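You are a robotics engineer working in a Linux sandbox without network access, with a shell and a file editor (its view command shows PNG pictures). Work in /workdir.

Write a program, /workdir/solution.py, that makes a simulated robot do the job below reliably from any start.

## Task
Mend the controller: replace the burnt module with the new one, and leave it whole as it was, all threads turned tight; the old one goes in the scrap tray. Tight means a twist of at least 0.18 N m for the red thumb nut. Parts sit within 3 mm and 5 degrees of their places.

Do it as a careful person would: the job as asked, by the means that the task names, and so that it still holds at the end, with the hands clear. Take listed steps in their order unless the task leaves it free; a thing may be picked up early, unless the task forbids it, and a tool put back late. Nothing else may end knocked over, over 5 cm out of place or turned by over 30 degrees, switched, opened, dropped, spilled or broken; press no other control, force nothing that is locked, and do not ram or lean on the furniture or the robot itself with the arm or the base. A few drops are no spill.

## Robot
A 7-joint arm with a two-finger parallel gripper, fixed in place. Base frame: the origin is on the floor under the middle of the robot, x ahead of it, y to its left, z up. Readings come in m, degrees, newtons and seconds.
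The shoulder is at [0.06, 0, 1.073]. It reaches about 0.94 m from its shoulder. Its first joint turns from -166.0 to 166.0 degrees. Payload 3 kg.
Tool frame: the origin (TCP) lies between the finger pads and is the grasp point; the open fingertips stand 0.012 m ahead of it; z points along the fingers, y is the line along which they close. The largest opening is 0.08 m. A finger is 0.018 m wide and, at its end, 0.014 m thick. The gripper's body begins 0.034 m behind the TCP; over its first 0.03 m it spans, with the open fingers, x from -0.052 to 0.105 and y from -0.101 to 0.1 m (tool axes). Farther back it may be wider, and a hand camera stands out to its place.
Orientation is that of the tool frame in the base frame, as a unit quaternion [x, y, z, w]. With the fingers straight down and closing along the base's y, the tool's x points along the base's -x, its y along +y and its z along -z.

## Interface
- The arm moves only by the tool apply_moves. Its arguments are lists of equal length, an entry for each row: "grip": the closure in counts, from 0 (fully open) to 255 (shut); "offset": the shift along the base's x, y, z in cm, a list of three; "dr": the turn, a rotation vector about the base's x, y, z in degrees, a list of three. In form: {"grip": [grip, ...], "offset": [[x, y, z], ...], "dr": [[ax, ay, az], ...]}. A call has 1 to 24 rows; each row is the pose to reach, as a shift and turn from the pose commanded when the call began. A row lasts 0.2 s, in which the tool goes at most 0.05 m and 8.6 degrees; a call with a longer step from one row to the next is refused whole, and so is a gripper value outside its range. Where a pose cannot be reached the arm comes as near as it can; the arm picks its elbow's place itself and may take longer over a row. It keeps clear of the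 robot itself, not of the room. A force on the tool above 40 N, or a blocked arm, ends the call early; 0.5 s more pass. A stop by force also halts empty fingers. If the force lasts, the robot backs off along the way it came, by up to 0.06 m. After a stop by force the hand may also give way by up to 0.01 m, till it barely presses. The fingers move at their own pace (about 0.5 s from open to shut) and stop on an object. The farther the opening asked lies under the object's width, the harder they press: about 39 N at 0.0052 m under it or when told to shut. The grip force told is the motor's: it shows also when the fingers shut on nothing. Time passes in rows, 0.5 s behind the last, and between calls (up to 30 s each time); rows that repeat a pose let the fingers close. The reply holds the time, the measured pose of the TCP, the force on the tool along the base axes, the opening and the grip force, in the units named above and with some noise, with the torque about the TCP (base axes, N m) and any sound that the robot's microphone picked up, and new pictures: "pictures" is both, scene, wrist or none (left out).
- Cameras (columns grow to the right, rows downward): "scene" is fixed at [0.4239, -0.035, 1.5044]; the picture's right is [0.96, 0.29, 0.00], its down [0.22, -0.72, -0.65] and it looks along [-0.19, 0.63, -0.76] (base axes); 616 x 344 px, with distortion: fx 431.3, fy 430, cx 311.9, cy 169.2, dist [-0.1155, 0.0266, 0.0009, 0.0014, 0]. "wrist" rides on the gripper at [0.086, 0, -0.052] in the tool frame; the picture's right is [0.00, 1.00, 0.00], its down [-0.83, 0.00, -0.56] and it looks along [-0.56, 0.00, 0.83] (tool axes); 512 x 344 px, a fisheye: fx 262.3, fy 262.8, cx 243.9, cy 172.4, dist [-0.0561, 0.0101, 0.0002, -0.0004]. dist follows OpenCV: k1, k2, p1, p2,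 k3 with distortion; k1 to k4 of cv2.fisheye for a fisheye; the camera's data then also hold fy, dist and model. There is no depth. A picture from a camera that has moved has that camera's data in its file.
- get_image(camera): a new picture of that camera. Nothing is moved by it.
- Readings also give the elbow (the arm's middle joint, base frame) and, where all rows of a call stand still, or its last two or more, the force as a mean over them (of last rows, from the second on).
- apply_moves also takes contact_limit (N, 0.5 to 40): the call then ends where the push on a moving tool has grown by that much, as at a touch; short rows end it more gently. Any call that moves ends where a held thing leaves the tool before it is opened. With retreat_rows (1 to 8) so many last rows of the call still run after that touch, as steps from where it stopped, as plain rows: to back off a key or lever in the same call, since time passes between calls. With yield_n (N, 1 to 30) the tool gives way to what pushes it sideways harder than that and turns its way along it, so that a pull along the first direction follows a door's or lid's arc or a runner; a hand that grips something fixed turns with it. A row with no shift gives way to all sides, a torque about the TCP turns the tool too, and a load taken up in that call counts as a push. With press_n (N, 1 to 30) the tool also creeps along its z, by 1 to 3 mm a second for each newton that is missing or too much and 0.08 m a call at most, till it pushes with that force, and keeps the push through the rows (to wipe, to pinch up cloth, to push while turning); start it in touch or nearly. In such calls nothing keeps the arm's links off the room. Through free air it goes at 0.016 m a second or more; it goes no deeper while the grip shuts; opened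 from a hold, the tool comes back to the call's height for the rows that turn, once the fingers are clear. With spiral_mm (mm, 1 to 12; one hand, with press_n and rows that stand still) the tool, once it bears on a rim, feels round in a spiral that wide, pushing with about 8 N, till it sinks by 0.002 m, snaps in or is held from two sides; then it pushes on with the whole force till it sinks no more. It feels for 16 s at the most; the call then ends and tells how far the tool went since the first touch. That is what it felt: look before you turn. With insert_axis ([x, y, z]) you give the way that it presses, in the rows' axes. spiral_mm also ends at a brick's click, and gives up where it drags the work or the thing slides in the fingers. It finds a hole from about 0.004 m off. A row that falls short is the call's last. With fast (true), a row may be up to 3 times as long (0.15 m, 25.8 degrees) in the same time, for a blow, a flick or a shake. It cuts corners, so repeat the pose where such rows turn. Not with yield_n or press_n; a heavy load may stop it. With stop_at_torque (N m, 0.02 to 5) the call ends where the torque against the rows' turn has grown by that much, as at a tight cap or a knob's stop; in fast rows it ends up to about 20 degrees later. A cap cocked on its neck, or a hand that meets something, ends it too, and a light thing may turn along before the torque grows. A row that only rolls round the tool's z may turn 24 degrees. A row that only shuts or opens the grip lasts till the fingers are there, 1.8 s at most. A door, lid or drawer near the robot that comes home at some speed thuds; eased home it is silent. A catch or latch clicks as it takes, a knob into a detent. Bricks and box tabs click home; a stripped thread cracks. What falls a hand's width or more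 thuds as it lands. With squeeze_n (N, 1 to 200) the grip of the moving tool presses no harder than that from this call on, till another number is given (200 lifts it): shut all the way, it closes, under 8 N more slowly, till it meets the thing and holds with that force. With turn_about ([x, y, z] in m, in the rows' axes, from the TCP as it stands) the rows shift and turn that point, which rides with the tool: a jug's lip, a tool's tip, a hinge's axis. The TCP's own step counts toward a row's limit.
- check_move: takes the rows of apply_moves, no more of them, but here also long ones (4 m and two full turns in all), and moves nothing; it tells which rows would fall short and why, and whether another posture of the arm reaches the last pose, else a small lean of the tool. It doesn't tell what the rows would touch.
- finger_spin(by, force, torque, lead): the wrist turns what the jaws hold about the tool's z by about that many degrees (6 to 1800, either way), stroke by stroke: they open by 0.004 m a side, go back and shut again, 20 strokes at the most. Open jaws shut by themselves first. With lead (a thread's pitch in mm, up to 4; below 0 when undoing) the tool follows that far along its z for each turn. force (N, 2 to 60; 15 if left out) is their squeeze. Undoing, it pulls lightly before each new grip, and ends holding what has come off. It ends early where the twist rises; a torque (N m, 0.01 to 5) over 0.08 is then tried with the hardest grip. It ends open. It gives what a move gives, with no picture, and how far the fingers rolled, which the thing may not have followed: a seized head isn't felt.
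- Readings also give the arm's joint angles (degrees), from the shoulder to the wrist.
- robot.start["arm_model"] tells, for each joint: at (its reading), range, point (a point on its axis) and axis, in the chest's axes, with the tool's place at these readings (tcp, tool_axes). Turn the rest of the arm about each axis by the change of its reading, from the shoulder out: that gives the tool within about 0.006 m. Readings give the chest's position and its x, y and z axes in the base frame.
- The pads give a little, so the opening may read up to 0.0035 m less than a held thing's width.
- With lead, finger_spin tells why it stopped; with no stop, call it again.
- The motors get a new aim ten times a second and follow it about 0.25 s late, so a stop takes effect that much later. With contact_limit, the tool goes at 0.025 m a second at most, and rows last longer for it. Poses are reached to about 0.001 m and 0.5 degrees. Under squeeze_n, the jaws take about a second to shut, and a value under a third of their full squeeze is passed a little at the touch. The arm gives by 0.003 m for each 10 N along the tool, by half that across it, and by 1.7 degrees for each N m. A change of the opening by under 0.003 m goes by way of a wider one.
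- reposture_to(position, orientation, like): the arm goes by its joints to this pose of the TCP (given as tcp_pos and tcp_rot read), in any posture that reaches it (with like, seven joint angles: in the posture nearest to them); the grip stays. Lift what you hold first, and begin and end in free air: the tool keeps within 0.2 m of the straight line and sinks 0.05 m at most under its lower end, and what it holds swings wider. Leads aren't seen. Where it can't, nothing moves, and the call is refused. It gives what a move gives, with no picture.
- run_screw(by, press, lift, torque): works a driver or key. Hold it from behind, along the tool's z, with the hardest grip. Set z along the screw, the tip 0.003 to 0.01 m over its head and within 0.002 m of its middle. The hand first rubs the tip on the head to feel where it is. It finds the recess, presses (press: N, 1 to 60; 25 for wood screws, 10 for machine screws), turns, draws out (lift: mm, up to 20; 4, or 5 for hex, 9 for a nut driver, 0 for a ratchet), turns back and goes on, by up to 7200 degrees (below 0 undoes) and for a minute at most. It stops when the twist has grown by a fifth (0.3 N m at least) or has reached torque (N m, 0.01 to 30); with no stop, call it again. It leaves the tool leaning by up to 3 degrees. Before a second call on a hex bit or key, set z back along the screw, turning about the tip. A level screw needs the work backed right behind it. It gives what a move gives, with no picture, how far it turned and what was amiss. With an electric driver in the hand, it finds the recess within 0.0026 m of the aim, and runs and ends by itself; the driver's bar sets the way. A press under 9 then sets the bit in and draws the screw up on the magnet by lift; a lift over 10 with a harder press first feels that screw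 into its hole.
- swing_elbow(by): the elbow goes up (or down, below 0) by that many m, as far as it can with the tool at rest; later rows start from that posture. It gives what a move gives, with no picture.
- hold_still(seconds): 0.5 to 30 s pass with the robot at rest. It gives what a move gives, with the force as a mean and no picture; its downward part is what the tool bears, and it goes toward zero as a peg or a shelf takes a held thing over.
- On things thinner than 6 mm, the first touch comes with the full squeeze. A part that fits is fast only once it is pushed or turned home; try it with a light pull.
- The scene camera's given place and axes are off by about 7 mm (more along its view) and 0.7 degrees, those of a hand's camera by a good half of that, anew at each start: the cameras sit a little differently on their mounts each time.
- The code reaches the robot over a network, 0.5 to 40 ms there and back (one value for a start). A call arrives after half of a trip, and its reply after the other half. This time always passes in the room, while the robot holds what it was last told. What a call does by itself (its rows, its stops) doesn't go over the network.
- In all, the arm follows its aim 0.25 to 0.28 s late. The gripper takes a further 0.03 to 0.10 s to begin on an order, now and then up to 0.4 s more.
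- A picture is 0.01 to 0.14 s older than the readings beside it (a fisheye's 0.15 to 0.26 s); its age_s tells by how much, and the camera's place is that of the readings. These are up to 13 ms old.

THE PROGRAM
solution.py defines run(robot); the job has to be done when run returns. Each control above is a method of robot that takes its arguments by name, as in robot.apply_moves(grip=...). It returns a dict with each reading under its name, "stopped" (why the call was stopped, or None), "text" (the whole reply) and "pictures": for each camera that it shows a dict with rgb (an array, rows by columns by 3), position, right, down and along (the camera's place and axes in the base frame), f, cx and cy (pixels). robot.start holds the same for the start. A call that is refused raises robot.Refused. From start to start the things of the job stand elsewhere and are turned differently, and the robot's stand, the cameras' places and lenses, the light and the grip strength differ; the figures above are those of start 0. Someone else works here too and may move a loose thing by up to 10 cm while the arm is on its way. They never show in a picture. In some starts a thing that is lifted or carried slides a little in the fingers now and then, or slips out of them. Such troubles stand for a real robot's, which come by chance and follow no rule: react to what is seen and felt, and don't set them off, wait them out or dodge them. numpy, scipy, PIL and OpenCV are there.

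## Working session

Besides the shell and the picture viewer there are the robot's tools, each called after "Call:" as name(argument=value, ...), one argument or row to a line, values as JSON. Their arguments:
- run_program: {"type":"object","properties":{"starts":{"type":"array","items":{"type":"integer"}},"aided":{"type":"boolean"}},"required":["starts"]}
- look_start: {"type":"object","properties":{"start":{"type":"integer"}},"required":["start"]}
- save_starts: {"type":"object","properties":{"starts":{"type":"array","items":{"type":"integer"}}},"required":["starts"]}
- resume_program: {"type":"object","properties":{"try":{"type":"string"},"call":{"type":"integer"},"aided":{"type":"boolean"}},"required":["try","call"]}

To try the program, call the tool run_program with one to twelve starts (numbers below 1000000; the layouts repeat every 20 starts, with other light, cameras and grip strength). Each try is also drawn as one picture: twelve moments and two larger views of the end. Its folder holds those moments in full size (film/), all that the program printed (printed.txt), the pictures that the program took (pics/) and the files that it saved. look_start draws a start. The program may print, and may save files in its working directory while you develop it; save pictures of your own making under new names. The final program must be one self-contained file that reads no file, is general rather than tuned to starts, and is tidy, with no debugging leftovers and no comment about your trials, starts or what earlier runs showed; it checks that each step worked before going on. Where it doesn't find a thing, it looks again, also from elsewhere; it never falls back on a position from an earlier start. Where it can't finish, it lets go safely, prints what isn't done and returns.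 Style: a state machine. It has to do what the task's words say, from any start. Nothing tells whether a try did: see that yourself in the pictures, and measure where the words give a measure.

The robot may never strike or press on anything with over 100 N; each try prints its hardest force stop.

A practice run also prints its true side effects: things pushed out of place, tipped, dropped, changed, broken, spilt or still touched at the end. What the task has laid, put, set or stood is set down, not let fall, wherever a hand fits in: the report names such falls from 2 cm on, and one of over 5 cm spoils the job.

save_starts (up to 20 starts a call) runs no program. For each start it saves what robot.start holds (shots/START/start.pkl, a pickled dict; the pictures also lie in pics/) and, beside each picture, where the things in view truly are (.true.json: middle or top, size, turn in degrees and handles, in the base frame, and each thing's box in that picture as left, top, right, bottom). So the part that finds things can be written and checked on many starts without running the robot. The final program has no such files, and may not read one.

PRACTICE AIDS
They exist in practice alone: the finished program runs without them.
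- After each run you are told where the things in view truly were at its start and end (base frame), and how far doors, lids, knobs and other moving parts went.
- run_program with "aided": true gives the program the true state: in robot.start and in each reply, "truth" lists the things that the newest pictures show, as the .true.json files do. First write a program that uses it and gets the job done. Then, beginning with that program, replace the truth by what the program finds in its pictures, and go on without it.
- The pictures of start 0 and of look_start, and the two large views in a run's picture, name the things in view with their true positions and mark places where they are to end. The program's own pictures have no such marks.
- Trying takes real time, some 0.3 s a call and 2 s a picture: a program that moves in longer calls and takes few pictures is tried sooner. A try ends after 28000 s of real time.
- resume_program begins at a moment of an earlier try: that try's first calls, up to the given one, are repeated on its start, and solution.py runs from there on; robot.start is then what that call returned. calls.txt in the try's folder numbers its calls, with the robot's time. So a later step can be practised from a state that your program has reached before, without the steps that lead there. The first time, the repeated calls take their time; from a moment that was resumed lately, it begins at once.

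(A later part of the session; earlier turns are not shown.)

```bash
cd /workdir; cat src/b_vision.py
```

```text
# ------------------------------------------------------------------------------------------ vision

class View:
    """One picture with its camera, and the parts of the hand that stand in its way."""

    def __init__(self, picture, mount=Pose(), screens=()):
        self.rgb = picture["rgb"].astype(np.float32)
        self.focal = np.array([picture["f"], picture.get("fy", picture["f"])])
        self.centre = np.array([picture["cx"], picture["cy"]])
        self.dist = np.array(picture.get("dist", np.zeros(5)), float)
        self.fisheye = picture.get("model") == "fisheye"
        axes = np.array([picture["right"], picture["down"], picture["along"]]).T
        self.nominal = Pose(picture["position"], Rotation.from_matrix(axes).as_matrix())
        self.camera = self.nominal * mount
        self.screens = list(screens)
        self.images = {}

    @cached_property
    def channels(self):
        red, green, blue = np.moveaxis(np.log(cv2.GaussianBlur(self.rgb, (0, 0), 0.6) + 8), 2, 0)
        greenness = green - (red + blue) / 2
        return {"light": (red + green + blue) / 3, "green": greenness, "tint": np.abs(greenness), "warm": (red - blue) / 2}

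    def image(self, shape):
        """A picture in which the shape is brighter than what surrounds it."""
        if shape not in self.images:
            self.images[shape] = sum(weight * self.channels[name] for name, weight in shape.colour.items())
        return self.images[shape]

    @cached_property
    def mat(self):
        """Where the picture shows the bare green mat."""
        green, warm, light = (cv2.blur(self.channels[name], (3, 3)) for name in ("green", "warm", "light"))
        greenish = (green >= min(0.1, np.percentile(green, 90))) & (green - warm >= np.percentile(green - warm, 40))
        alike = (np.abs(green - np.median(green[greenish])) < 0.075) & (np.abs(warm - np.median(warm[greenish])) < 0.1)
        return alike & (light > np.median(light[greenish]) - 0.6)

    @cached_property
    def sharpness(self):
        """How strongly the colour changes across lines that run in each of eight directions."""
        colour = np.dstack([self.channels[name] for name in ("light", "green", "warm")])
        dx, dy = (cv2.Sobel(colour, cv2.CV_32F, *order, scale=1 / 8) for order in ((1, 0), (0, 1)))
        changes = (np.linalg.norm(np.cos(a) * dy - np.sin(a) * dx, axis=2).astype(np.float32) for a in np.arange(8) * np.pi / 8)
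        return [cv2.GaussianBlur(change / (change + 0.1), (0, 0), 0.7) for change in changes]

    def bend(self, t):
        s, k = t * t, self.dist
        return 1 + s * (k[0] + s * (k[1] + (s * (k[2] + s * k[3]) if self.fisheye else 0)))

    def project(self, points):
        q = self.camera.local(points)
        r = np.hypot(q[..., 0], q[..., 1]) + 1e-12
        angle = np.minimum(np.arctan2(r, q[..., 2]), 1.5)
        t = angle if self.fisheye else np.tan(angle)
        return q[..., :2] * (t * self.bend(t) / r)[..., None] * self.focal + self.centre

    def ray(self, pixels):
        m = (np.asarray(pixels, float) - self.centre) / self.focal
        t = bent = np.linalg.norm(m, axis=-1) + 1e-12
        for _ in range(8):
            t = bent / self.bend(t)
        angle = t if self.fisheye else np.arctan(t)
        return np.concatenate([m * (np.sin(angle) / bent)[..., None], np.cos(angle)[..., None]], -1) @ self.camera.R.T

    def shows(self, points, screens=()):
        pixels = self.project(points)
        within = np.all((pixels > 5) & (pixels < np.array(self.rgb.shape[1::-1]) - 6), axis=-1)
        within &= np.linalg.norm((pixels - self.centre) / self.focal, axis=-1) < 0.95
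        return within & ~hidden(self.screens + list(screens), self.camera.p, points)

    def outline(self, shape, pose, screens):
        """The shape's outline as far as it is in view: points, their pixels and the inward directions."""
        points, tangents = shape.outline(pose.local(self.camera.p))
        points, tangents = pose.at(points), tangents @ pose.R.T
        seen = self.shows(points, list(screens) + ([Box(pose, *shape.plate)] if shape.plate else []))
        points, tangents = points[seen], tangents[seen]
        pixels = self.project(points)
        along = unit(self.project(points + 1e-4 * tangents) - pixels)
        inward = along[:, ::-1] * [-1, 1]
        deeper = self.project(points + 1e-3 * (pose.p - points)) - pixels
        return points, pixels, inward * np.sign(np.sum(inward * deeper, 1))[:, None]

    def edges(self, shape, pose, screens, reach):
        """The outline's points that have an edge within `reach` pixels, each with the normal of the
        plane through that edge and the camera; and how many points are in view."""
        points, pixels, inward = self.outline(shape, pose, screens)
        if not len(points):
            return points, points, 0
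        along = inward[:, ::-1] * [-1, 1]
        steps = np.arange(-reach - 3, reach + 3.1, 0.5)
        comb = pixels[:, None, None] + inward[:, None, None] * steps[:, None, None] + along[:, None, None] * [[-1], [0], [1]]
        rows, lines = np.arange(len(points)), comb.reshape(len(points), -1, 2)
        rise = slope(sample(self.image(shape), lines).reshape(comb.shape[:3]).mean(2))
        best = np.argmax(rise[:, 6:-6] * (1 - 0.3 * (steps[6:-6] / reach) ** 2), 1) + 6
        colours = sample(self.rgb, lines).reshape(comb.shape[:3] + (3,)).mean(2)
        change = unit(colours[rows, best + 4] - colours[rows, best - 4])
        sharp = slope(np.sum(colours * change[:, None], 2))
        peak = np.argmax(np.where(np.abs(np.arange(len(steps)) - best[:, None]) <= 3, sharp, -np.inf), 1)
        a, b, c = (sharp[rows, peak + k] for k in (-1, 0, 1))
        found = (rise[rows, best] > 0.025) & (b >= a) & (b >= c) & (b > 1.5)
        shift = steps[peak] + 0.25 * (a - c) / np.minimum(a - 2 * b + c, -1e-9)
        hits = (pixels + inward * shift[:, None])[found]
        planes = unit(np.cross(self.ray(hits), self.ray(hits + along[found])))
        return points[found], planes, len(points)


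def sample(image, pixels):
    grid = np.asarray(pixels, np.float32)
    values = cv2.remap(image, grid.reshape(-1, grid.shape[-2], 2), None, cv2.INTER_LINEAR, borderMode=cv2.BORDER_REPLICATE)
    return values.reshape(grid.shape[:-1] + image.shape[2:])


def slope(profiles):
    return 2 * ndimage.gaussian_filter1d(profiles, 1.2, axis=1, order=1, mode="nearest")


def slack(across, up, tilt, yaw):
    """How freely a fit may shift and turn a thing."""
    return np.r_[across, across, up, np.radians([tilt, tilt, yaw])]


def lever(points, origin, planes, axes):
    return np.hstack([planes @ axes, np.cross(points - origin, planes) @ axes])


def edge_equations(view, pieces, pose, screens, reach, axes):
    """Misses in pixels, their change with the pose and with the camera, and the count of points in view."""
    found = [view.edges(shape, pose * offset, screens, reach) for shape, offset in pieces]
    points, planes = (np.vstack([f[k] for f in found]) for k in (0, 1))
    sight = points - view.camera.p
    planes = planes * (view.focal[0] / np.linalg.norm(sight, axis=1))[:, None]
    return (np.sum(planes * sight, 1), lever(points, pose.p, planes, axes),
            -lever(points, view.camera.p, planes, view.camera.R), sum(f[2] for f in found))


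def robust_step(misses, changes, freedom, gone, scale):
    """The step that best undoes the misses, wild ones aside, while the way gone stays within `freedom`."""
    step, stiffness = np.zeros(len(freedom)), 1 / freedom ** 2
    for softness in (4, 2, 1, 1, 1):
        weights = 1 / (1 + ((misses + changes @ step) / (scale * softness)) ** 2) ** 2
        weighted = changes.T * weights
        step = -np.linalg.solve(weighted @ changes + np.diag(stiffness), weighted @ misses + stiffness * gone)
    return step


def fit(pieces, pose, views, screens, freedom, axes=np.eye(3), reaches=(6, 4, 3, 2)):
    """Pulls a model's outline onto the edges in the pictures. Gives the pose and the share that matches."""
    gone = np.zeros(6)
    for reach in reaches:
        misses, changes, _, counts = zip(*(edge_equations(view, pieces, pose, screens, reach, axes) for view in views))
        misses, changes = np.concatenate(misses), np.vstack(changes)
        step = robust_step(misses, changes, freedom, gone, 0.4 + 0.2 * reach)
        pose, gone = pose.nudged(step, axes), gone + step
    return pose, np.sum(np.abs(misses + changes @ step) < 1.0) / max(sum(counts), 20 * min(len(views), 3))


def best_matches(pieces, poses, shifts, views, screens, count):
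    """Tries each pose at each shift, and gives those whose outline has the most contrast."""
    ranked = []
    for pose in poses:
        total, weight = np.zeros(len(shifts)), 20
        for view, (shape, offset) in itertools.product(views, pieces):
            points, pixels, inward = view.outline(shape, pose * offset, screens)
            if len(points):
                keep = slice(None, None, 1 + len(points) // 50)
                middle = (pose * offset).p
                moved = pixels[keep] + (view.project(middle + shifts) - view.project(middle))[:, None]
                image = view.image(shape)
                contrast = sample(image, moved + 3 * inward[keep]) - sample(image, moved - 3 * inward[keep])
                total += np.clip(contrast, -0.3, 0.3).sum(1)
                weight += moved.shape[1]
        ranked.append((total.max() / weight, pose.shifted(shifts[total.argmax()])))
    return [pose for _, pose in sorted(ranked, key=lambda entry: -entry[0])[:count]]


def calibrate(pieces, pose, views, screens):
    """Finds a level thing and the wrist camera's error on its mount together, from several views."""
    gone, mount = np.zeros(12), Pose()
    freedom = np.r_[slack(0.05, 0.05, 1e-3, 20), slack(0.003, 0.003, 0.3, 0.3)]
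    shifts = lattice(np.arange(-0.021, 0.022, 0.003), np.arange(-0.021, 0.022, 0.003), [0])
    for view in views:
        view.camera = view.nominal
    apparent = [fit(pieces, best_matches(pieces, [pose], shifts, [view], screens, 1)[0], [view], screens,
                    slack(0.01, 0.01, 1, 3))[0] for view in views]
    for reach in (0, 0, 4, 3, 2, 2):
        misses, changes, count = [], [], 0
        for view, seen in zip(views, apparent):
            if reach:
                miss, by_pose, by_camera, in_view = edge_equations(view, pieces, pose, screens, reach, np.eye(3))
            else:
                miss, by_pose, by_camera, in_view = edge_equations(view, pieces, seen, screens, 2, np.eye(3))
                miss = miss + by_pose @ seen.gap_to(pose)
            misses.append(miss)
            changes.append(np.hstack([by_pose, by_camera]))
            count += in_view
        misses, changes = np.concatenate(misses), np.vstack(changes)
        step = robust_step(misses, changes, freedom, gone, 0.4 + 0.2 * reach if reach else 6)
        pose, mount, gone = pose.nudged(step[:6], np.eye(3)), mount.nudged(step[6:], mount.R), gone + step
        for k, view in enumerate(views):
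            moved = view.nominal * mount * view.camera.inverse()
            view.camera, apparent[k] = view.nominal * mount, moved * apparent[k]
    return pose, mount, np.sum(np.abs(misses + changes @ step) < 1.0) / max(count, 20)


WHOLE_CONTROLLER = [(BLOCK, Pose())] + [(NUT, Pose([x, 0, NUT_Z])) for x in (-STUD_X, STUD_X)]


def controller_screens(block):
    """What stands on the closed controller and may hide its rim."""
    return [Box(block, [-0.113, -0.010, 0.019], [0.113, 0.010, 0.030]), Box(block, [-0.066, -0.02, 0.002], [0.066, 0.02, 0.028])]


def spot_controller(view, shoulder):
    """The controller's rough pose from one picture, by its two red nuts and its rim; or None."""
    red = (view.image(NUT) > 0.55) & (view.channels["green"] < -0.18)
    _, _, stats, middles = cv2.connectedComponentsWithStats(ndimage.binary_closing(red).astype(np.uint8))
    spots = [(view.ray(middle), stat[cv2.CC_STAT_AREA]) for middle, stat in zip(middles[1:], stats[1:])]
    spots = [(ray, area) for ray, area in spots if area > 12 and ray[2] < -0.2]
    best, best_share = None, 0.45
    for (a, area_a), (b, area_b) in itertools.combinations(spots, 2):
        a, b = a / -a[2], b / -b[2]
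        drop = 2 * STUD_X / np.linalg.norm(a - b)
        expected = np.pi * (0.013 * view.focal[0] / (drop * np.linalg.norm(a + b) / 2)) ** 2
        if not 0.25 < min(area_a, area_b) / expected <= max(area_a, area_b) / expected < 2.5:
            continue
        middle = view.camera.p + drop * (a + b) / 2 - NUT_Z * Z
        along = unit(b - a) * np.sign(np.cross(b - a, middle - shoulder)[2])
        pose = Pose(middle, np.column_stack([along, np.cross(Z, along), Z]))
        pose, share = fit(WHOLE_CONTROLLER, pose, [view], controller_screens(pose), slack(0.01, 0.01, 1e-3, 3))
        if share > best_share:
            best, best_share = pose, share
    return best
```

```bash
cd /workdir; cat src/c_search.py src/d_arm.py
```

```text
CELL = 0.004
MAP_X, MAP_Y = np.arange(-0.42, 0.42, CELL), np.arange(-0.34, 0.30, CELL)
MAP_SIZE = (len(MAP_X), len(MAP_Y))


def overhead_map(views, images, screens, frame, level):
    """The pictures laid over each other on a level plane, and where any of them shows that plane."""
    grid = frame.at(lattice(MAP_X, MAP_Y, [level]))
    total, weight = np.zeros(MAP_SIZE, np.float32), np.zeros(MAP_SIZE, np.float32)
    for view, image in zip(views, images):
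        seen = view.shows(grid, screens).reshape(MAP_SIZE)
        total += seen * sample(image, view.project(grid).reshape(MAP_SIZE + (2,)))
        weight += seen
    return total / np.maximum(weight, 1), (weight > 0).astype(np.float32)


def likely_poses(shape, views, screens, frame, level, count):
    """Where on a level a patch of the shape's colour and size stands out on all sides: (contrast, pose)."""
    images = [view.image(shape) - np.median(view.image(shape)[view.mat]) for view in views]
    values, known = overhead_map(views, images, screens, frame, level)
    a, b = shape.half[:2]
    span = CELL * np.arange(-int(np.hypot(a, b) / CELL) - 5, int(np.hypot(a, b) / CELL) + 6)
    yaws = np.arange(0, 180, np.clip(np.degrees(b / a), 4, 15))

    def mean(mask, least):
        kernel = (mask / mask.sum()).astype(np.float32)
        share = cv2.filter2D(known, -1, kernel, borderType=cv2.BORDER_CONSTANT)
        total = cv2.filter2D(values, -1, kernel, borderType=cv2.BORDER_CONSTANT)
        return np.where(share > least, total / np.maximum(share, least), np.nan)

    responses = []
    for yaw in yaws:
        x, y = np.moveaxis((lattice(span, span, [0]) @ turn(Z, yaw))[:, :2].reshape(len(span), len(span), 2), 2, 0)
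        inner = mean((np.abs(x) < a) & (np.abs(y) < b), 0.5)
        sides = [(np.abs(x) < a) & (np.abs(y - s * (b + 0.011)) < 0.005) for s in (-1, 1)]
        sides += [(np.abs(y) < b) & (np.abs(x - s * (a + 0.011)) < 0.005) for s in (-1, 1)]
        contrasts = np.sort(np.nan_to_num([inner - mean(side, 0.3) for side in sides], nan=9), axis=0)
        contrasts = np.where(contrasts > 8, contrasts[0], contrasts)
        responses.append(np.where(contrasts[0] > 8, 0, 0.5 * contrasts[0] + 0.5 * contrasts.mean(0)))
    best, which = np.max(responses, axis=0), np.argmax(responses, axis=0)
    peaks = np.argwhere((best == ndimage.maximum_filter(best, 9)) & (best > 0.08))
    found = [(best[i, j], frame * Pose([MAP_X[i], MAP_Y[j], level], turn(Z, yaws[which[i, j]]))) for i, j in peaks]
    return sorted(found, key=lambda entry: -entry[0])[:count]


def surface_warmth(pose, views, screens):
    """How brown a module's body looks."""
    spots = lattice([-0.008, 0, 0.008], [-0.0175, 0.0175], [-0.003, 0, 0.004])
    normals = np.sign(spots * Y) @ pose.R.T
    values = []
    for view in views:
        points = pose.at(spots)
        seen = view.shows(points, screens) & (np.sum(unit(view.camera.p - points) * normals, 1) > 0.25)
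        values += list(sample(view.channels["warm"] - view.channels["green"], view.project(points))[0 + np.flatnonzero(seen)])
    return np.mean(values) if values else 0.0


def tab_evidence(pose, views, screens):
    """Above zero if the module's single tab is at its +y end and the pair at its -y end.

    The tabs are mirrors. From outside a tab shows the bench and is lighter than the black top behind
    it; from inside it shows that top and is darker than what lies behind it.
    """
    evidence = 0.0
    for view, end in itertools.product(views, (-1, 1)):
        spots = lattice([-0.007, 0, 0.007], [end * 0.0135], [0.0125, 0.014])
        points = pose.at(np.vstack([spots + dx * X for dx in (-0.001, 0, 0.001)]))
        toward = unit(pose.local(view.camera.p) - spots.mean(0))
        if abs(toward[1]) > max(0.35, 1.3 * abs(toward[0])) and view.shows(points, screens).all():
            left, middle, right = sample(view.channels["light"], view.project(points)).reshape(3, 3, 2).mean((0, 2))
            lighter = np.median([middle - left, middle - right, 0])
            from_outside = toward[1] * end > 0
            evidence += end * np.clip(lighter, -0.5, 0.5) * (0.5 if from_outside else -1.0)
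    return evidence


def wireframe(pieces, pose, view, screens=()):
    """Points on all of a model's edges that are in view, and the direction of each in the picture."""
    points, tangents = [], []
    for shape, offset in pieces:
        placed = pose * offset
        own, along = shape.outline(placed.local(view.camera.p), creases=True)
        own, along = placed.at(own), along @ placed.R.T
        seen = view.shows(own, screens)
        for other, other_offset in pieces:
            seen &= ~other.box(pose * other_offset).hides(view.camera.p, own, 0.002) | (other is shape)
        points.append(own[seen])
        tangents.append(along[seen])
    points, tangents = np.vstack(points), np.vstack(tangents)
    run = view.project(points + 1e-4 * tangents) - view.project(points)
    return points, np.round(np.arctan2(run[:, 1], run[:, 0]) / (np.pi / 8)).astype(int) % 8


def detail_match(pieces, pose, views, screens):
    """How sharp the pictures are, on average, along a model's edges."""
    values = []
    for view in views:
        points, directions = wireframe(pieces, pose, view, screens)
        pixels = view.project(points)
        values += [sample(view.sharpness[k], pixels[directions == k]) for k in set(directions)]
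    return np.concatenate(values).mean() if values else 0.0


def find_in_hand(part, expected, view, screens, axes):
    """Where a held part lies between the pads, which let it shift and turn only in their own plane;
    and how well its edges and its colour match there."""
    screens = [box for box in screens if box.distance(expected.p) < 0.04]

    def strengths(pose, shifts):
        points, directions = wireframe(part.detail, pose, view, screens)
        pixels = view.project(points + shifts[:, None])
        total = sum((sample(view.sharpness[k], pixels[:, directions == k]).sum(1) for k in set(directions)), np.zeros(len(shifts)))
        total /= max(len(points), 30)
        rim, _, inward = view.outline(part.shape, pose, screens)
        if part.colourful and len(rim):
            pixels, image = view.project(rim + shifts[:, None]), view.image(part.shape)
            contrast = sample(image, pixels + 3 * inward) - sample(image, pixels - 3 * inward)
            total += 0.5 * np.clip(contrast, -0.3, 0.3).sum(1) / max(len(rim), 15)
        return total

    def search(pose, spans, step, pitches):
        shifts = step * lattice(*(np.arange(-span, span + 1) for span in spans)) @ axes.T
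        tries = [Pose(pose.p, turn(axes[:, 1], pitch) @ pose.R) for pitch in pitches]
        scores = np.array([strengths(turned, shifts) for turned in tries])
        scores -= 3 * np.linalg.norm(pose.p + shifts - expected.p, axis=1)
        scores -= 0.002 * np.array([[angle_between(turned.R[:, 2], expected.R[:, 2])] for turned in tries])
        i, j = np.unravel_index(scores.argmax(), scores.shape)
        return tries[i].shifted(shifts[j]), scores[i, j]

    def polish(pose):
        for _ in range(2):
            pose, score = search(pose, (4, 1, 4), 0.00025, np.arange(-1.5, 1.6, 0.5))
        return pose, score

    near = polish(search(expected, (2, 3, 2), 0.0005, [0])[0])
    far = polish(search(near[0], (17, 0, 17), 0.0007, np.arange(-30, 31, 2))[0])
    return far if far[1] > near[1] + 0.02 else near


# --------------------------------------------------------------------------------------------- arm

DOWN = np.diag([-1.0, 1.0, -1.0])
FULL_OPENING = 0.08
WRIST_BACK, WRIST_OFFSET, ARM_LENGTH = 0.207, 0.088, 0.716
ROLL_MIDDLE, ROLL_RANGE = 45, 150
USUAL_MISS, LARGEST_NUDGE = slack(0.0012, 0.0012, 0.8, 0.8), slack(0.0005, 0.0005, 0.25, 0.25)


def pointing(point, yaw, axis=-Z):
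    """A pose of the tool with the fingers along `axis`, rolled to `yaw`."""
    return Pose(point, swing(-Z, axis) @ turn(Z, yaw) @ DOWN)


def heading(tool):
    flat = swing(tool.R[:, 2], -Z) @ tool.R
    return np.degrees(np.arctan2(-flat[1, 0], -flat[0, 0]))


def finger_boxes(tool, opening, margin=0.0):
    segments = ((0.009, 0.0, 0.015, -0.012, 0.012), (0.010, 0.004, 0.027, -0.024, -0.010), (0.012, 0.010, 0.040, -0.036, -0.021))
    return [Box(tool, [-x - margin, side * (opening / 2 + inner), back], [x + margin, side * (opening / 2 + outer + margin), front + margin])
            for x, inner, outer, back, front in segments for side in (-1, 1)]


def palm_box(tool):
    return Box(tool, [-0.028, -0.102, -0.11], [0.028, 0.102, -0.034])


@lru_cache(maxsize=None)
def hand_skin(opening):
    """Points all over the hand in the tool's frame, and the room that each should have."""
    fingers = np.vstack([box.skin(0.007) for box in finger_boxes(Pose(), opening)])
    camera, back, wrist = (Box(Pose(), low, high) for low, high in (
        ([0.04, -0.024, -0.11], [0.112, 0.024, -0.040]), ([-0.054, -0.04, -0.11], [0, 0.04, -0.036]), ([-0.05, -0.05, -0.26], [0.05, 0.05, -0.11])))
    body = np.vstack([box.skin(0.012) for box in (palm_box(Pose()), camera, back)])
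    body = np.vstack([body[body[:, 2] > -0.06], wrist.skin(0.05), camera.skin(0.04), palm_box(Pose()).skin(0.04)])
    return np.vstack([fingers, body]), np.r_[np.zeros(len(fingers)), np.full(len(body), 0.004)]


class Arm:
    """The robot's controls, in terms of poses. `tool` is the measured pose and `aim` the commanded one."""

    def __init__(self, robot):
        self.robot, self.reading = robot, robot.start
        self.shoulder = np.add(robot.start["chest position"], robot.start["arm_model"]["point"][1])
        self.aim, self.opening = self.tool, FULL_OPENING
        self.lens = self.tool.inverse() * View(robot.start["pictures"]["wrist"]).nominal

    @property
    def tool(self):
        return Pose(self.reading["tcp_pos"], Rotation.from_quat(self.reading["tcp_rot"]).as_matrix())

    @property
    def gap(self):
        return self.reading["finger_gap"]

    @property
    def gripping(self):
        return self.reading["grasp_force"] > 3 and self.gap > 0.005

    def azimuth(self, point):
        return np.degrees(np.arctan2(point[1] - self.shoulder[1], point[0] - self.shoulder[0]))

    def overreach(self, tool):
        """By how much the pose lies beyond the arm's reach."""
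        axis = tool.R[:, 2]
        way = tool.p - WRIST_BACK * axis - self.shoulder
        along = way @ axis
        return np.hypot(along, np.linalg.norm(way - along * axis) - WRIST_OFFSET) - ARM_LENGTH

    def roll(self, tool):
        """How far the pose turns the last joint from the middle of its range."""
        return wrap(heading(tool) - self.azimuth(tool.p) - ROLL_MIDDLE)

    def can_take(self, tool):
        return self.overreach(tool) <= 0 and abs(self.roll(tool)) <= ROLL_RANGE

    def within_reach(self, tool):
        return tool.shifted(unit((self.shoulder - tool.p) * [1, 1, 0]) * 1.1 * max(0, self.overreach(tool) + 0.008))

    def aimed_at(self, point, yaw, distance, tilt):
        """The tool's pose at which the wrist camera looks at a point, so far off the vertical."""
        R = pointing(point, yaw).R @ turn(Y, angle_between(self.lens.R[:, 2], Z) - tilt)
        return self.within_reach(Pose(point - R @ self.lens.at(distance * Z), R))

    def path(self, start, goal, step):
        """Poses from start to goal, rolling the way round that the last joint allows."""
        joint = self.azimuth(self.tool.p) - self.reading["joint angles"][6]
        first = joint + wrap(heading(start) - joint)
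        last = first + wrap(heading(goal) - first)
        if abs(last - first) > 20:
            last = self.azimuth(goal.p) + ROLL_MIDDLE + self.roll(goal)
        a, b = start.R[:, 2], goal.R[:, 2]
        count = int(max(np.linalg.norm(goal.p - start.p) / step, (abs(last - first) + angle_between(a, b)) / 8)) + 1
        return [pointing(start.p + k * (goal.p - start.p), first + k * (last - first), a + k * (b - a))
                for k in np.arange(1, count + 1) / count]

    def follow(self, poses, rest=1, **options):
        """Goes through the poses. Gives the reason if the arm stopped on the way."""
        rows = list(poses) + [poses[-1]] * rest
        grip = round(255 * (1 - self.opening / FULL_OPENING))
        for first in range(0, len(rows), 20):
            batch = rows[first:first + 20]
            self.reading = self.robot.apply_moves(
                grip=[grip] * len(batch), offset=[(100 * (row.p - self.aim.p)).tolist() for row in batch],
                dr=[Rotation.from_matrix(row.R @ self.aim.R.T).as_rotvec(degrees=True).tolist() for row in batch], **options)
            stopped = self.reading["stopped"] or ("out of reach" if "out of reach" in self.reading["text"] else None)
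            self.aim = self.tool if stopped or "press_n" in options else batch[-1]
            if stopped:
                return stopped
        if "contact_limit" in options:
            miss = self.aim.gap_to(self.tool)
            self.aim = self.aim.nudged(miss - np.clip(miss, -USUAL_MISS, USUAL_MISS), np.eye(3))
        return None

    def move(self, goal, step=0.03, **options):
        return self.follow(self.path(self.aim, goal, step), **options)

    def shift(self, way, step=0.03, **options):
        return self.move(self.aim.shifted(way), step, **options)

    def settle(self, goal, within, span=0.02):
        """Works the tool onto a pose, until things up to `span` from it are that near their places."""
        for attempt in range(8):
            miss = goal.gap_to(self.tool)
            if np.linalg.norm(miss[:3] * [1, 1, 0.4]) + span * np.linalg.norm(miss[3:] * [0.4, 0.4, 1]) < within * (1 + attempt / 6):
                return
            if attempt:
                self.aim = self.aim.nudged(np.clip(0.6 * miss, -LARGEST_NUDGE, LARGEST_NUDGE), np.eye(3))
            if self.move(goal, 0.005, contact_limit=10):
                return

    def set_jaws(self, opening):
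        self.opening = opening
        self.follow([self.aim])

    def twist(self, angle):
        """Rolls the tool round its own axis. Gives the torque that then resists a clockwise roll."""
        self.move(Pose(self.aim.p, self.aim.R @ turn(Z, angle)))
        return -np.array(self.reading["torque"]) @ self.tool.R[:, 2]

    def press_down(self, force, **options):
        self.follow([self.aim], rest=3, press_n=force, insert_axis=[0, 0, -1], **options)

    def spin(self, **options):
        self.reading = self.robot.finger_spin(**options)
        self.aim, self.opening = self.tool, 0.0 if self.gripping else self.gap
        return self.reading["stopped"] or ""

    def picture(self, camera):
        return self.robot.get_image(camera=camera)["pictures"][camera]
```

```bash
cd /workdir; cat src/e_bench.py src/f_plan.py
```

```text
# ------------------------------------------------------------------------------------------- bench

class Thing:
    """Something on the bench, and where it is believed to be. `lies` are the ways that it can lie,
    each with the turns to try, and `faces` the ways up that have the same outline."""

    portable, freedom = False, slack(0.01, 0.0003, 0.1, 10)
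    lies, faces = [(np.eye(3), range(0, 180, 10))], [Pose()]
    least_share, view_count, view_height = 0.5, 2, 0.15

    def __init__(self, name):
        self.name, self.pose, self.seen = name, None, False

    def boxes(self):
        return [Box(self.pose, *self.bounds)]


class Block(Thing):
    shape, bounds = BLOCK, ([-0.115, -0.05, -BLOCK_HEIGHT], [0.115, 0.05, 0])
    lies = [(np.eye(3), range(-6, 7, 3))]
    view_height = 0.13


class Pad(Thing):
    shape, bounds = PAD, (-PAD.half, PAD.half)


class Tray(Thing):
    shape, bounds = TRAY, (-TRAY.half, TRAY.half)
    floor = -0.0085

    def boxes(self):
        x, y, z = TRAY.half + 0.001
        walls = [Box(self.pose, [s * (x - 0.006), -y, -z], [s * x, y, z]) for s in (-1, 1)]
        return walls + [Box(self.pose, [-x, s * (y - 0.006), -z], [x, s * y, z]) for s in (-1, 1)]

    def holds(self, part):
        return np.all(np.abs(self.pose.local(part.pose.p)) < TRAY.half - [0.012, 0.012, -0.002])


class Part(Thing):
    """A thing that the robot handles. It looks the same again when turned by its `period`.
    `tip_levels` are the heights for the fingertips, from the point that is gripped."""

    portable, freedom = True, slack(0.005, 0.004, 8, 10)
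    faces = [Pose(), Pose(R=turn(X, 180))]
    least_share, view_height = 0.62, 0.09
    touch_force, colourful, period = 3.5, True, 360

    @property
    def tilt(self):
        return angle_between(self.pose.R[:, 2], Z)

    @cached_property
    def hull(self):
        return np.vstack([offset.at(shape.points) for shape, offset in self.detail])

    def squared(self, hold):
        """A hold after the closing pads have centred the part and turned it square to themselves."""
        return Pose(hold.p * [1, 0, 1], squared_to(hold.R, Y))


class Grip(NamedTuple):
    """A way to close the fingers on a part, with the least and the greatest width that they may meet."""

    point: np.ndarray
    closing: np.ndarray
    least: float
    most: float
    skew: float = 0.0

    @property
    def opening(self):
        return self.most + 0.010


class Nut(Part):
    shape, detail, bounds = NUT, NUT_DETAIL, ([-0.012, -0.012, -0.0104], [0.012, 0.012, 0.0046])
    period, tip_levels = 15, (-0.007, -0.0045, -0.003)
    threaded = tight = False

    @property
    def lies(self):
        tipped = [(turn(X, tilt), range(0, 360, 30)) for tilt in (35, 70)] + [(turn(X, 90), range(0, 180, 30))]
        return [(np.eye(3), [0])] + ([] if self.threaded else tipped)

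    @property
    def freedom(self):
        return slack(0.005, 0.004, 0.5 if self.threaded else 8, 10)

    def squared(self, hold):
        return Pose(hold.p * [1, 0, 1], swing(hold.R[:, 2], hold.R[:, 2] * [1, 0, 1]) @ hold.R)

    def grips(self):
        axis = self.pose.R[:, 2]
        ways = [turn(Z, yaw) @ X for yaw in range(0, 360, 15)] if abs(axis[2]) > 0.95 else [Z, -Z]
        return [Grip(self.pose.p, unit(np.cross(axis, way)), 0.0255, 0.0255) for way in ways]


class Bar(Part):
    shape, detail, bounds = BAR, BAR_DETAIL, (-BAR.half, BAR.half)
    freedom, faces = slack(0.005, 0.004, 2, 3), [Pose()]
    lies = [(turn(Y, pitch) @ turn(X, roll), range(-12, 13, 3)) for pitch in range(-24, 25, 4) for roll in (0, 90)]
    least_share, view_height = 0.55, 0.11
    tip_levels, touch_force = (-0.0035,), 7

    def grips(self):
        across = unit(np.cross(Z, self.pose.R[:, 0]))
        width = 2 * np.abs(across @ self.pose.R) @ BAR.half
        return [Grip(self.pose.at([side * 0.025, 0, 0]), -side * across, 0.010, width) for side in (-1, 1)]


class Module(Part):
    shape, detail, bounds = MODULE, MODULE_DETAIL, ([-0.013, -0.021, -MODULE_Z], [0.013, 0.021, 0.016])
    lies = [(np.eye(3), range(0, 180, 15))] + [(lie, range(0, 360, 15)) for lie in (turn(Y, 93), turn(X, 100))]
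    view_count, colourful = 3, False

    @property
    def tip_levels(self):
        return (-0.0055, 0.0) if self.tilt < 60 else (-0.0055, 0.0, 0.005)

    def grips(self):
        """Across its body; and if it lies on its long side, also from its plate to its top, between the tabs."""
        upright = self.tilt < 30
        half = MODULE.half if upright else np.array([0.014, 0.021, 0.0105])
        ways = [(k, 2 * MODULE.half[k], 0.002 if upright else 0.004) for k in (0, 1) if abs(self.pose.R[2, k]) < 0.6]
        ways += [(2, 0.0202, -0.0018)] if abs(self.pose.R[2, 0]) > 0.8 else []
        grips = []
        for (k, width, z), side, skew in itertools.product(ways, (-1, 1), (0, 12, -12, 24, -24)):
            closing = turn(Z, skew) @ unit(side * self.pose.R[:, k] * [1, 1, 0])
            grips.append(Grip(self.pose.at(z * Z), closing, width, 2 * np.abs(closing @ self.pose.R) @ half, skew))
        return grips


class Bench:
    """All that is known of the things on the bench."""

    def __init__(self):
        self.block, self.tray, self.pad = Block("controller"), Tray("scrap tray"), Pad("foam pad")
        self.nuts, self.bar = [Nut("thumb nut"), Nut("thumb nut")], Bar("clamp bar")
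        self.burnt, self.new = Module("burnt module"), Module("new module")
        self.parts = self.nuts + [self.bar, self.burnt, self.new]
        self.socket_x = None
        self.chart_frame, self.bare, self.clutter = Pose(), np.zeros(MAP_SIZE), np.zeros(MAP_SIZE)

    @property
    def frame(self):
        return self.block.pose

    @property
    def level(self):
        return self.frame.p[2] - BLOCK_HEIGHT

    def neighbours(self):
        """The poses of the modules that stay in their sockets."""
        return [self.frame * Pose([x, 0, MODULE_Z]) for x in SOCKET_X if x != self.socket_x]

    def boxes(self, *but):
        """Boxes round everything on the bench but the given things."""
        things = [self.block, self.tray, self.pad] + self.parts
        boxes = [box for thing in things if thing.pose is not None and thing not in but for box in thing.boxes()]
        boxes += [Box(self.frame, [x - 0.0045, -0.0045, 0], [x + 0.0045, 0.0045, STUD_TOP]) for x in (-STUD_X, STUD_X)]
        boxes += [Box(pose, *Module.bounds) for pose in self.neighbours()]
        return boxes + [Box(self.frame, [-0.0685, -0.0255, 0], [0.0685, 0.0255, 0.005])]

    def on_block(self, pose):
        x, y, z = self.frame.local(pose.p)
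        return abs(x) < 0.12 and abs(y) < 0.055 and z > 0.002

    def screens(self, thing):
        return [] if thing is self.block else self.boxes(thing)

    def may_lie_at(self, thing, point):
        """Whether the place is free for a part, and something could bear it there."""
        if not thing.portable:
            return True
        solids = self.block.boxes() + [MODULE.box(pose) for pose in self.neighbours()]
        solids += [part.shape.box(part.pose) for part in self.parts if part.seen and part is not thing]
        if min(box.distance(point) for box in solids) < thing.shape.half.min() - 0.0025:
            return False
        height = point[2] - self.level
        if self.on_block(Pose(point)):
            return height < BLOCK_HEIGHT + 0.06
        return 0 < height < 0.045 and self.lookup(self.clutter, point[None])[0] < 0.05

    def credit(self, part, pose):
        """Counts for a pose at which the part is known to have been left, and against one that sinks into its support."""
        gap = np.ones(6) if part.pose is None else part.pose.gap_to(pose)
        as_left = np.linalg.norm(gap[:3]) < 0.003 and np.linalg.norm(gap[3:5]) < 0.3
        hull = pose.at(part.hull)
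        sunk = -min(hull[:, 2].min() - self.level, self.block.boxes()[0].distance(hull).min())
        return 0.22 * as_left - 60 * max(0, sunk - 0.002)

    def recognise(self, thing, guess, views):
        """The thing's pose near a guess, trying each way that it can lie; and how well it matches."""
        pieces, screens = [(thing.shape, Pose())], self.screens(thing)

        def judge(pose, freedom):
            pose, share = fit(pieces, pose, views, screens, freedom)
            extra = detail_match(thing.detail, pose, views, screens) - 0.45 + self.credit(thing, pose) if thing.portable else 0
            return pose, (share + extra) * self.may_lie_at(thing, pose.p), extra

        def attempt(pose):
            return max((judge(pose * face, thing.freedom) for face in thing.faces), key=lambda found: found[2])

        best = attempt(guess)
        if best[1] < 0.85:
            span = np.arange(-0.015, 0.016, 0.003)
            shifts = lattice(span, span, np.arange(-0.012, 0.013, 0.006) if thing.portable else [0])
            poses = [guess] + [Pose(guess.p, turn(Z, guess.yaw + yaw) @ lie) for lie, yaws in thing.lies for yaw in yaws]
            for found in map(attempt, best_matches(pieces, poses, shifts, views, screens, 6)):
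                if found[1] > best[1] + 0.03:
                    best = found
        axis = best[0].R[:, 2]
        if thing.portable and abs(axis[2]) > np.cos(np.radians(8)):
            level = judge(Pose(best[0].p, swing(axis, np.sign(axis[2]) * Z) @ best[0].R), slack(0.005, 0.004, 0.01, 10))
            if level[1] > best[1] - 0.1:
                return level[0], max(level[1], best[1])
        return best[:2]

    def landing(self, part):
        """Where a part comes to rest if it falls straight down."""
        hull = part.pose.at(part.hull[::4])
        drop = next((drop for drop in np.arange(0, 0.5, 0.002) if self.room(hull - drop * Z, part).min() < 0.001), 0.0)
        return part.pose.shifted(-drop * Z)

    def shift_block(self, pose):
        """The controller was seen at a new pose; what lies on it has gone along."""
        for part in self.parts:
            if part.pose is not None and self.on_block(part.pose):
                part.pose = pose * self.frame.inverse() * part.pose
        self.block.pose = pose

    def chart(self, views):
        """Maps the bare mat. What hides it at the back counts as a steep slope behind the controller,
        where the leaflet leans, and as a wall farther out."""
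        self.chart_frame = self.frame
        mats = [view.mat.astype(np.float32) for view in views]
        share, _ = overhead_map(views, mats, self.boxes(), self.frame, -BLOCK_HEIGHT)
        self.bare = CELL * ndimage.distance_transform_edt(ndimage.binary_closing(share > 0.3))
        flats = [view.mat | (view.channels["warm"] < np.median(view.channels["warm"][view.mat]) - 0.15) for view in views]
        share, known = overhead_map(views, [flat.astype(np.float32) for flat in flats], self.boxes(), self.frame, -BLOCK_HEIGHT)
        heap = (share < 0.15) & (MAP_Y > 0.055) & ((known > 0) | (MAP_Y > 0.15))
        heap = ndimage.binary_opening(np.pad(heap, 20, mode="edge"), np.ones((13, 13)))[20:-20, 20:-20]
        steepness = np.where(np.abs(MAP_X) < 0.30, 1.7, 5.0)[:, None]
        self.clutter = ndimage.maximum_filter(steepness * CELL * np.cumsum(heap, axis=1), (7, 3))

    def lookup(self, chart, points):
        local = self.chart_frame.local(points)
        return ndimage.map_coordinates(chart, [(local[:, 0] - MAP_X[0]) / CELL, (local[:, 1] - MAP_Y[0]) / CELL], order=1, mode="nearest")

    def room(self, points, *but):
        """How far each point is from the bench and from all things but the given ones."""
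        height = points[:, 2] - self.level
        heap = self.lookup(self.clutter, points)
        room = np.where(heap > 0.002, 0.5 * (height - heap), height)
        low = height < 0.12
        if low.any():
            room[low] = np.min([room[low]] + [box.distance(points[low]) for box in self.boxes(*but)], axis=0)
        return room

    def hand_room(self, tool, opening, *but):
        points, margins = hand_skin(round(opening, 3))
        return np.min(self.room(tool.at(points), *but) - margins)


# ---------------------------------------------------------------------------------------- planning

LEANS = (0, 3, -3, 7, -7, 14, -14, 22, -22, 26, -26, 30, -30, 34, 38, 42, 46)


def lean_cost(tool_axes):
    lean = angle_between(tool_axes[:, 2], -Z)
    return lean / 10 if lean < max(LEANS) + 2 else np.inf


class Site:
    """Where a part is to go: its seat in the frame of a base, how deep it sinks in to get there,
    and the steps in which it may be turned there, if not just by its own period."""

    def __init__(self, base, seat, depth=0.0, period=None):
        self.base, self.seat, self.depth, self.period = base, seat, depth, period

    def lies(self, part, hold):
        """The ways for the held part to lie there, each with a cost."""
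        return [(0.0, self.seat)]

    def options(self, part, hold):
        """Poses of the part in the base's frame, each with a cost."""
        yaws = range(0, 360, self.period or part.period)
        return [(cost, Pose(lie.p, turn(Z, yaw) @ lie.R)) for cost, lie in self.lies(part, hold) for yaw in yaws]

    def least_cost(self, part, hold):
        return min([np.inf] + [cost + lean_cost(lie.R @ hold.R.T) for cost, lie in self.lies(part, hold)])


class Rest(Site):
    """A bare spot of the mat, where a part is set down as nearly upright as may be for a better grip."""

    def lies(self, part, hold):
        up, lies = hold.R[:, 2], []
        upright = np.clip(np.degrees(np.arctan2(up[0], -up[2])), min(LEANS), max(LEANS))
        for lean in (upright,) + LEANS:
            R = DOWN @ turn(Y, lean) @ hold.R
            tilt = angle_between(R[:, 2], Z)
            if tilt < part.tilt + 3:
                lies.append((tilt / 3, Pose(self.seat.p - (part.hull @ R[2]).min() * Z, R)))
        return lies

    def options(self, part, hold):
        return [(cost + (part.period == 360) * abs(pose.yaw) / 45, pose) for cost, pose in super().options(part, hold)]


class Planner:
    """Chooses poses of the hand that the arm can take and that keep clear of things."""

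    def __init__(self, arm, bench):
        self.arm, self.bench = arm, bench
        self.shunned = []

    def strain(self, tool):
        """A cost for leaning, for stretching, for turning the camera away from the controller's front,
        and for coming near a pose that has led to trouble."""
        if not self.arm.can_take(tool):
            return np.inf
        gaps = [tool.gap_to(other) for other in self.shunned]
        troubles = sum(np.linalg.norm(gap[:3]) < 0.05 and np.linalg.norm(gap[3:]) < 0.5 for gap in gaps)
        return (lean_cost(tool.R) + 200 * max(0, self.arm.overreach(tool) + 0.008)
                + abs(wrap(heading(tool) - self.bench.frame.yaw - 90)) / 180 + 1.5 * troubles)

    def crowding(self, tool, opening, part):
        """A cost for coming close to things at this pose and on the way down to it."""
        room = min(self.bench.hand_room(tool.shifted(up * Z), opening, part) for up in (0, 0.008, 0.02))
        return np.inf if room < -0.001 else 800 * max(0, 0.003 - room)

    @staticmethod
    def cheapest(options, further_cost, limit=np.inf):
        """The option with the least total of its listed cost and a further one that is slow to find."""
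        best = None
        for cost, option in sorted(options, key=lambda entry: entry[0]):
            if cost >= limit:
                break
            cost += further_cost(option, limit - cost)
            if cost < limit:
                best, limit = option, cost
        return (np.inf if best is None else limit), best

    def placing(self, part, hold, opening, site, limit=np.inf):
        """The best pose for the held part at a site, in the frame of the site's base: (cost, pose)."""
        def tool(seat):
            return site.base.pose * seat * hold.inverse()

        options = [(cost + self.strain(tool(seat)), seat) for cost, seat in site.options(part, hold)]
        return self.cheapest(options, lambda seat, _: self.crowding(tool(seat), opening, part), limit)

    def grasp(self, part, site):
        """The best way to take a part so that it can go to a site: the tool's pose and the grip; or None.
        A part goes into a close fit only from a square grip on it as it stands upright."""
        grips = [grip for grip in part.grips() if not site.depth or (part.tilt < 15 and not grip.skew)]
        options = []
        for grip, lean, (rank, tips) in itertools.product(grips, LEANS, enumerate(part.tip_levels)):
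            down = unit(grip.closing * grip.closing[2] - Z)
            axis = turn(grip.closing, lean) @ down
            ahead = 0.006 * np.cos(np.radians(lean)) + 0.009 * abs(np.sin(np.radians(lean)))
            tool = Pose(grip.point - 0.006 * axis - (tips + ahead) * down, np.column_stack([np.cross(grip.closing, axis), grip.closing, axis]))
            hold = part.squared(tool.inverse() * part.pose)
            least = site.least_cost(part, hold)
            awkward = 1.5 * rank + 2 * bool(grip.skew) + abs(grip.skew) / 10
            options.append((self.strain(tool) + awkward + least, (tool, grip, hold, least)))

        def further_cost(option, limit):
            tool, grip, hold, least = option
            cost = self.crowding(tool, grip.opening, part)
            return cost if cost >= limit else cost + self.placing(part, hold, grip.least + 0.010, site, limit - cost + least)[0] - least

        best = self.cheapest(options, further_cost)[1]
        return best and best[:2]

    def over_stud(self, point):
        """The most upright pose with the tool at a point that the arm can reach."""
        outward = unit((point - self.arm.shoulder) * [1, 1, 0])
        poses = [pointing(point, self.bench.frame.yaw + 90, np.tan(np.radians(lean)) * outward - Z) for lean in np.arange(0, 10, 0.5)]
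        return next((pose for pose in poses if self.arm.overreach(pose) <= 0), poses[-1])

    def rest(self, part):
        """A site on the mat with room all round, near the robot; or None. A long part lies along the controller."""
        spots = lattice(np.arange(-0.26, 0.23, 0.02), np.arange(-0.22, 0.12, 0.02), [-BLOCK_HEIGHT])
        points = self.bench.frame.at(spots)
        length = max(0, part.shape.half[0] - 0.015)
        bare = np.min([self.bench.lookup(self.bench.bare, self.bench.frame.at(spots + x * X)) for x in np.linspace(-length, length, 7)], axis=0)
        room = np.min([box.distance(points + 0.055 * Z) for box in self.bench.boxes(part)], axis=0)
        beyond = np.array([self.arm.overreach(pointing(point, 0)) for point in points])
        merit = 2 * np.minimum(bare, 0.05) + np.minimum(room, 0.11) - np.maximum(beyond + 0.06, 0)
        merit -= 0.4 * np.maximum(spots[:, 1] + 0.08, 0) + 0.5 * np.maximum(np.abs(spots[:, 0]) - 0.2, 0)
        merit[bare < (0.016 if length else 0.028)] = -np.inf
        return Rest(self.bench.block, Pose(spots[merit.argmax()]), period=180 if length else 30) if np.isfinite(merit.max()) else None

    def lookouts(self, thing, point, count, yaws=None):
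        """Poses from which the camera sees a thing at a point well, from different sides."""
        spots = point + lattice(*([-h, 0, h] for h in np.minimum(thing.shape.half, 0.015)))
        screens = self.bench.boxes(thing)
        options = []
        for yaw in self.bench.frame.yaw + 90 + np.arange(0, 360, 20) if yaws is None else yaws:
            for height in thing.view_height + np.arange(0, 0.13, 0.02):
                tool = self.arm.within_reach(pointing(point + height * Z, yaw))
                if self.arm.can_take(tool) and self.bench.hand_room(tool, FULL_OPENING) > 0.02:
                    seen = 1 - hidden(screens, tool.at(self.arm.lens.p), spots).mean()
                    options.append((seen - 0.3 * self.strain(tool) - 2 * height, tool))
                    break
        chosen = []
        while options and len(chosen) < count:
            apart = [min([80] + [abs(wrap(heading(tool) - heading(other))) for other in chosen]) for _, tool in options]
            chosen.append(options.pop(np.argmax([merit + gap / 120 for (merit, _), gap in zip(options, apart)]))[1])
        chosen.sort(key=self.arm.roll)
        here = self.arm.roll(self.arm.tool)
        return chosen[::-1] if chosen and here > (self.arm.roll(chosen[0]) + self.arm.roll(chosen[-1])) / 2 else chosen

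    def route(self, goal, load, hold):
        """Poses from here to the goal: straight, or else over the top at the least height that is clear."""
        start = self.arm.aim
        burden = np.zeros((0, 3)) if load is None else Box(hold, *load.bounds).skin(0.008)

        def room(tool):
            return min([self.bench.hand_room(tool, max(self.arm.opening, self.arm.gap), load)] + list(self.bench.room(tool.at(burden), load)))

        routes = []
        for top in [-np.inf] + list(max(start.p[2], goal.p[2]) + np.array([0, 0.015, 0.03, 0.05, 0.08, 0.12, 0.17])):
            a, b = (self.arm.within_reach(end.shifted((top - end.p[2]) * Z)) if top > end.p[2] else end for end in (start, goal))
            across = self.arm.path(a, b, 0.03)
            clear = min(room(tool) for tool in [a] + self.arm.path(a, b, 0.01))
            rise = [] if a is start else self.arm.path(start, a, 0.02)
            sink = [] if b is goal else self.arm.path(b, goal, 0.02)
            routes.append((clear, rise + rise[-1:] + across + across[-1:] * bool(sink) + sink))
            if clear > 0.012:
                break
        return max(routes, key=lambda entry: entry[0])[1]
```

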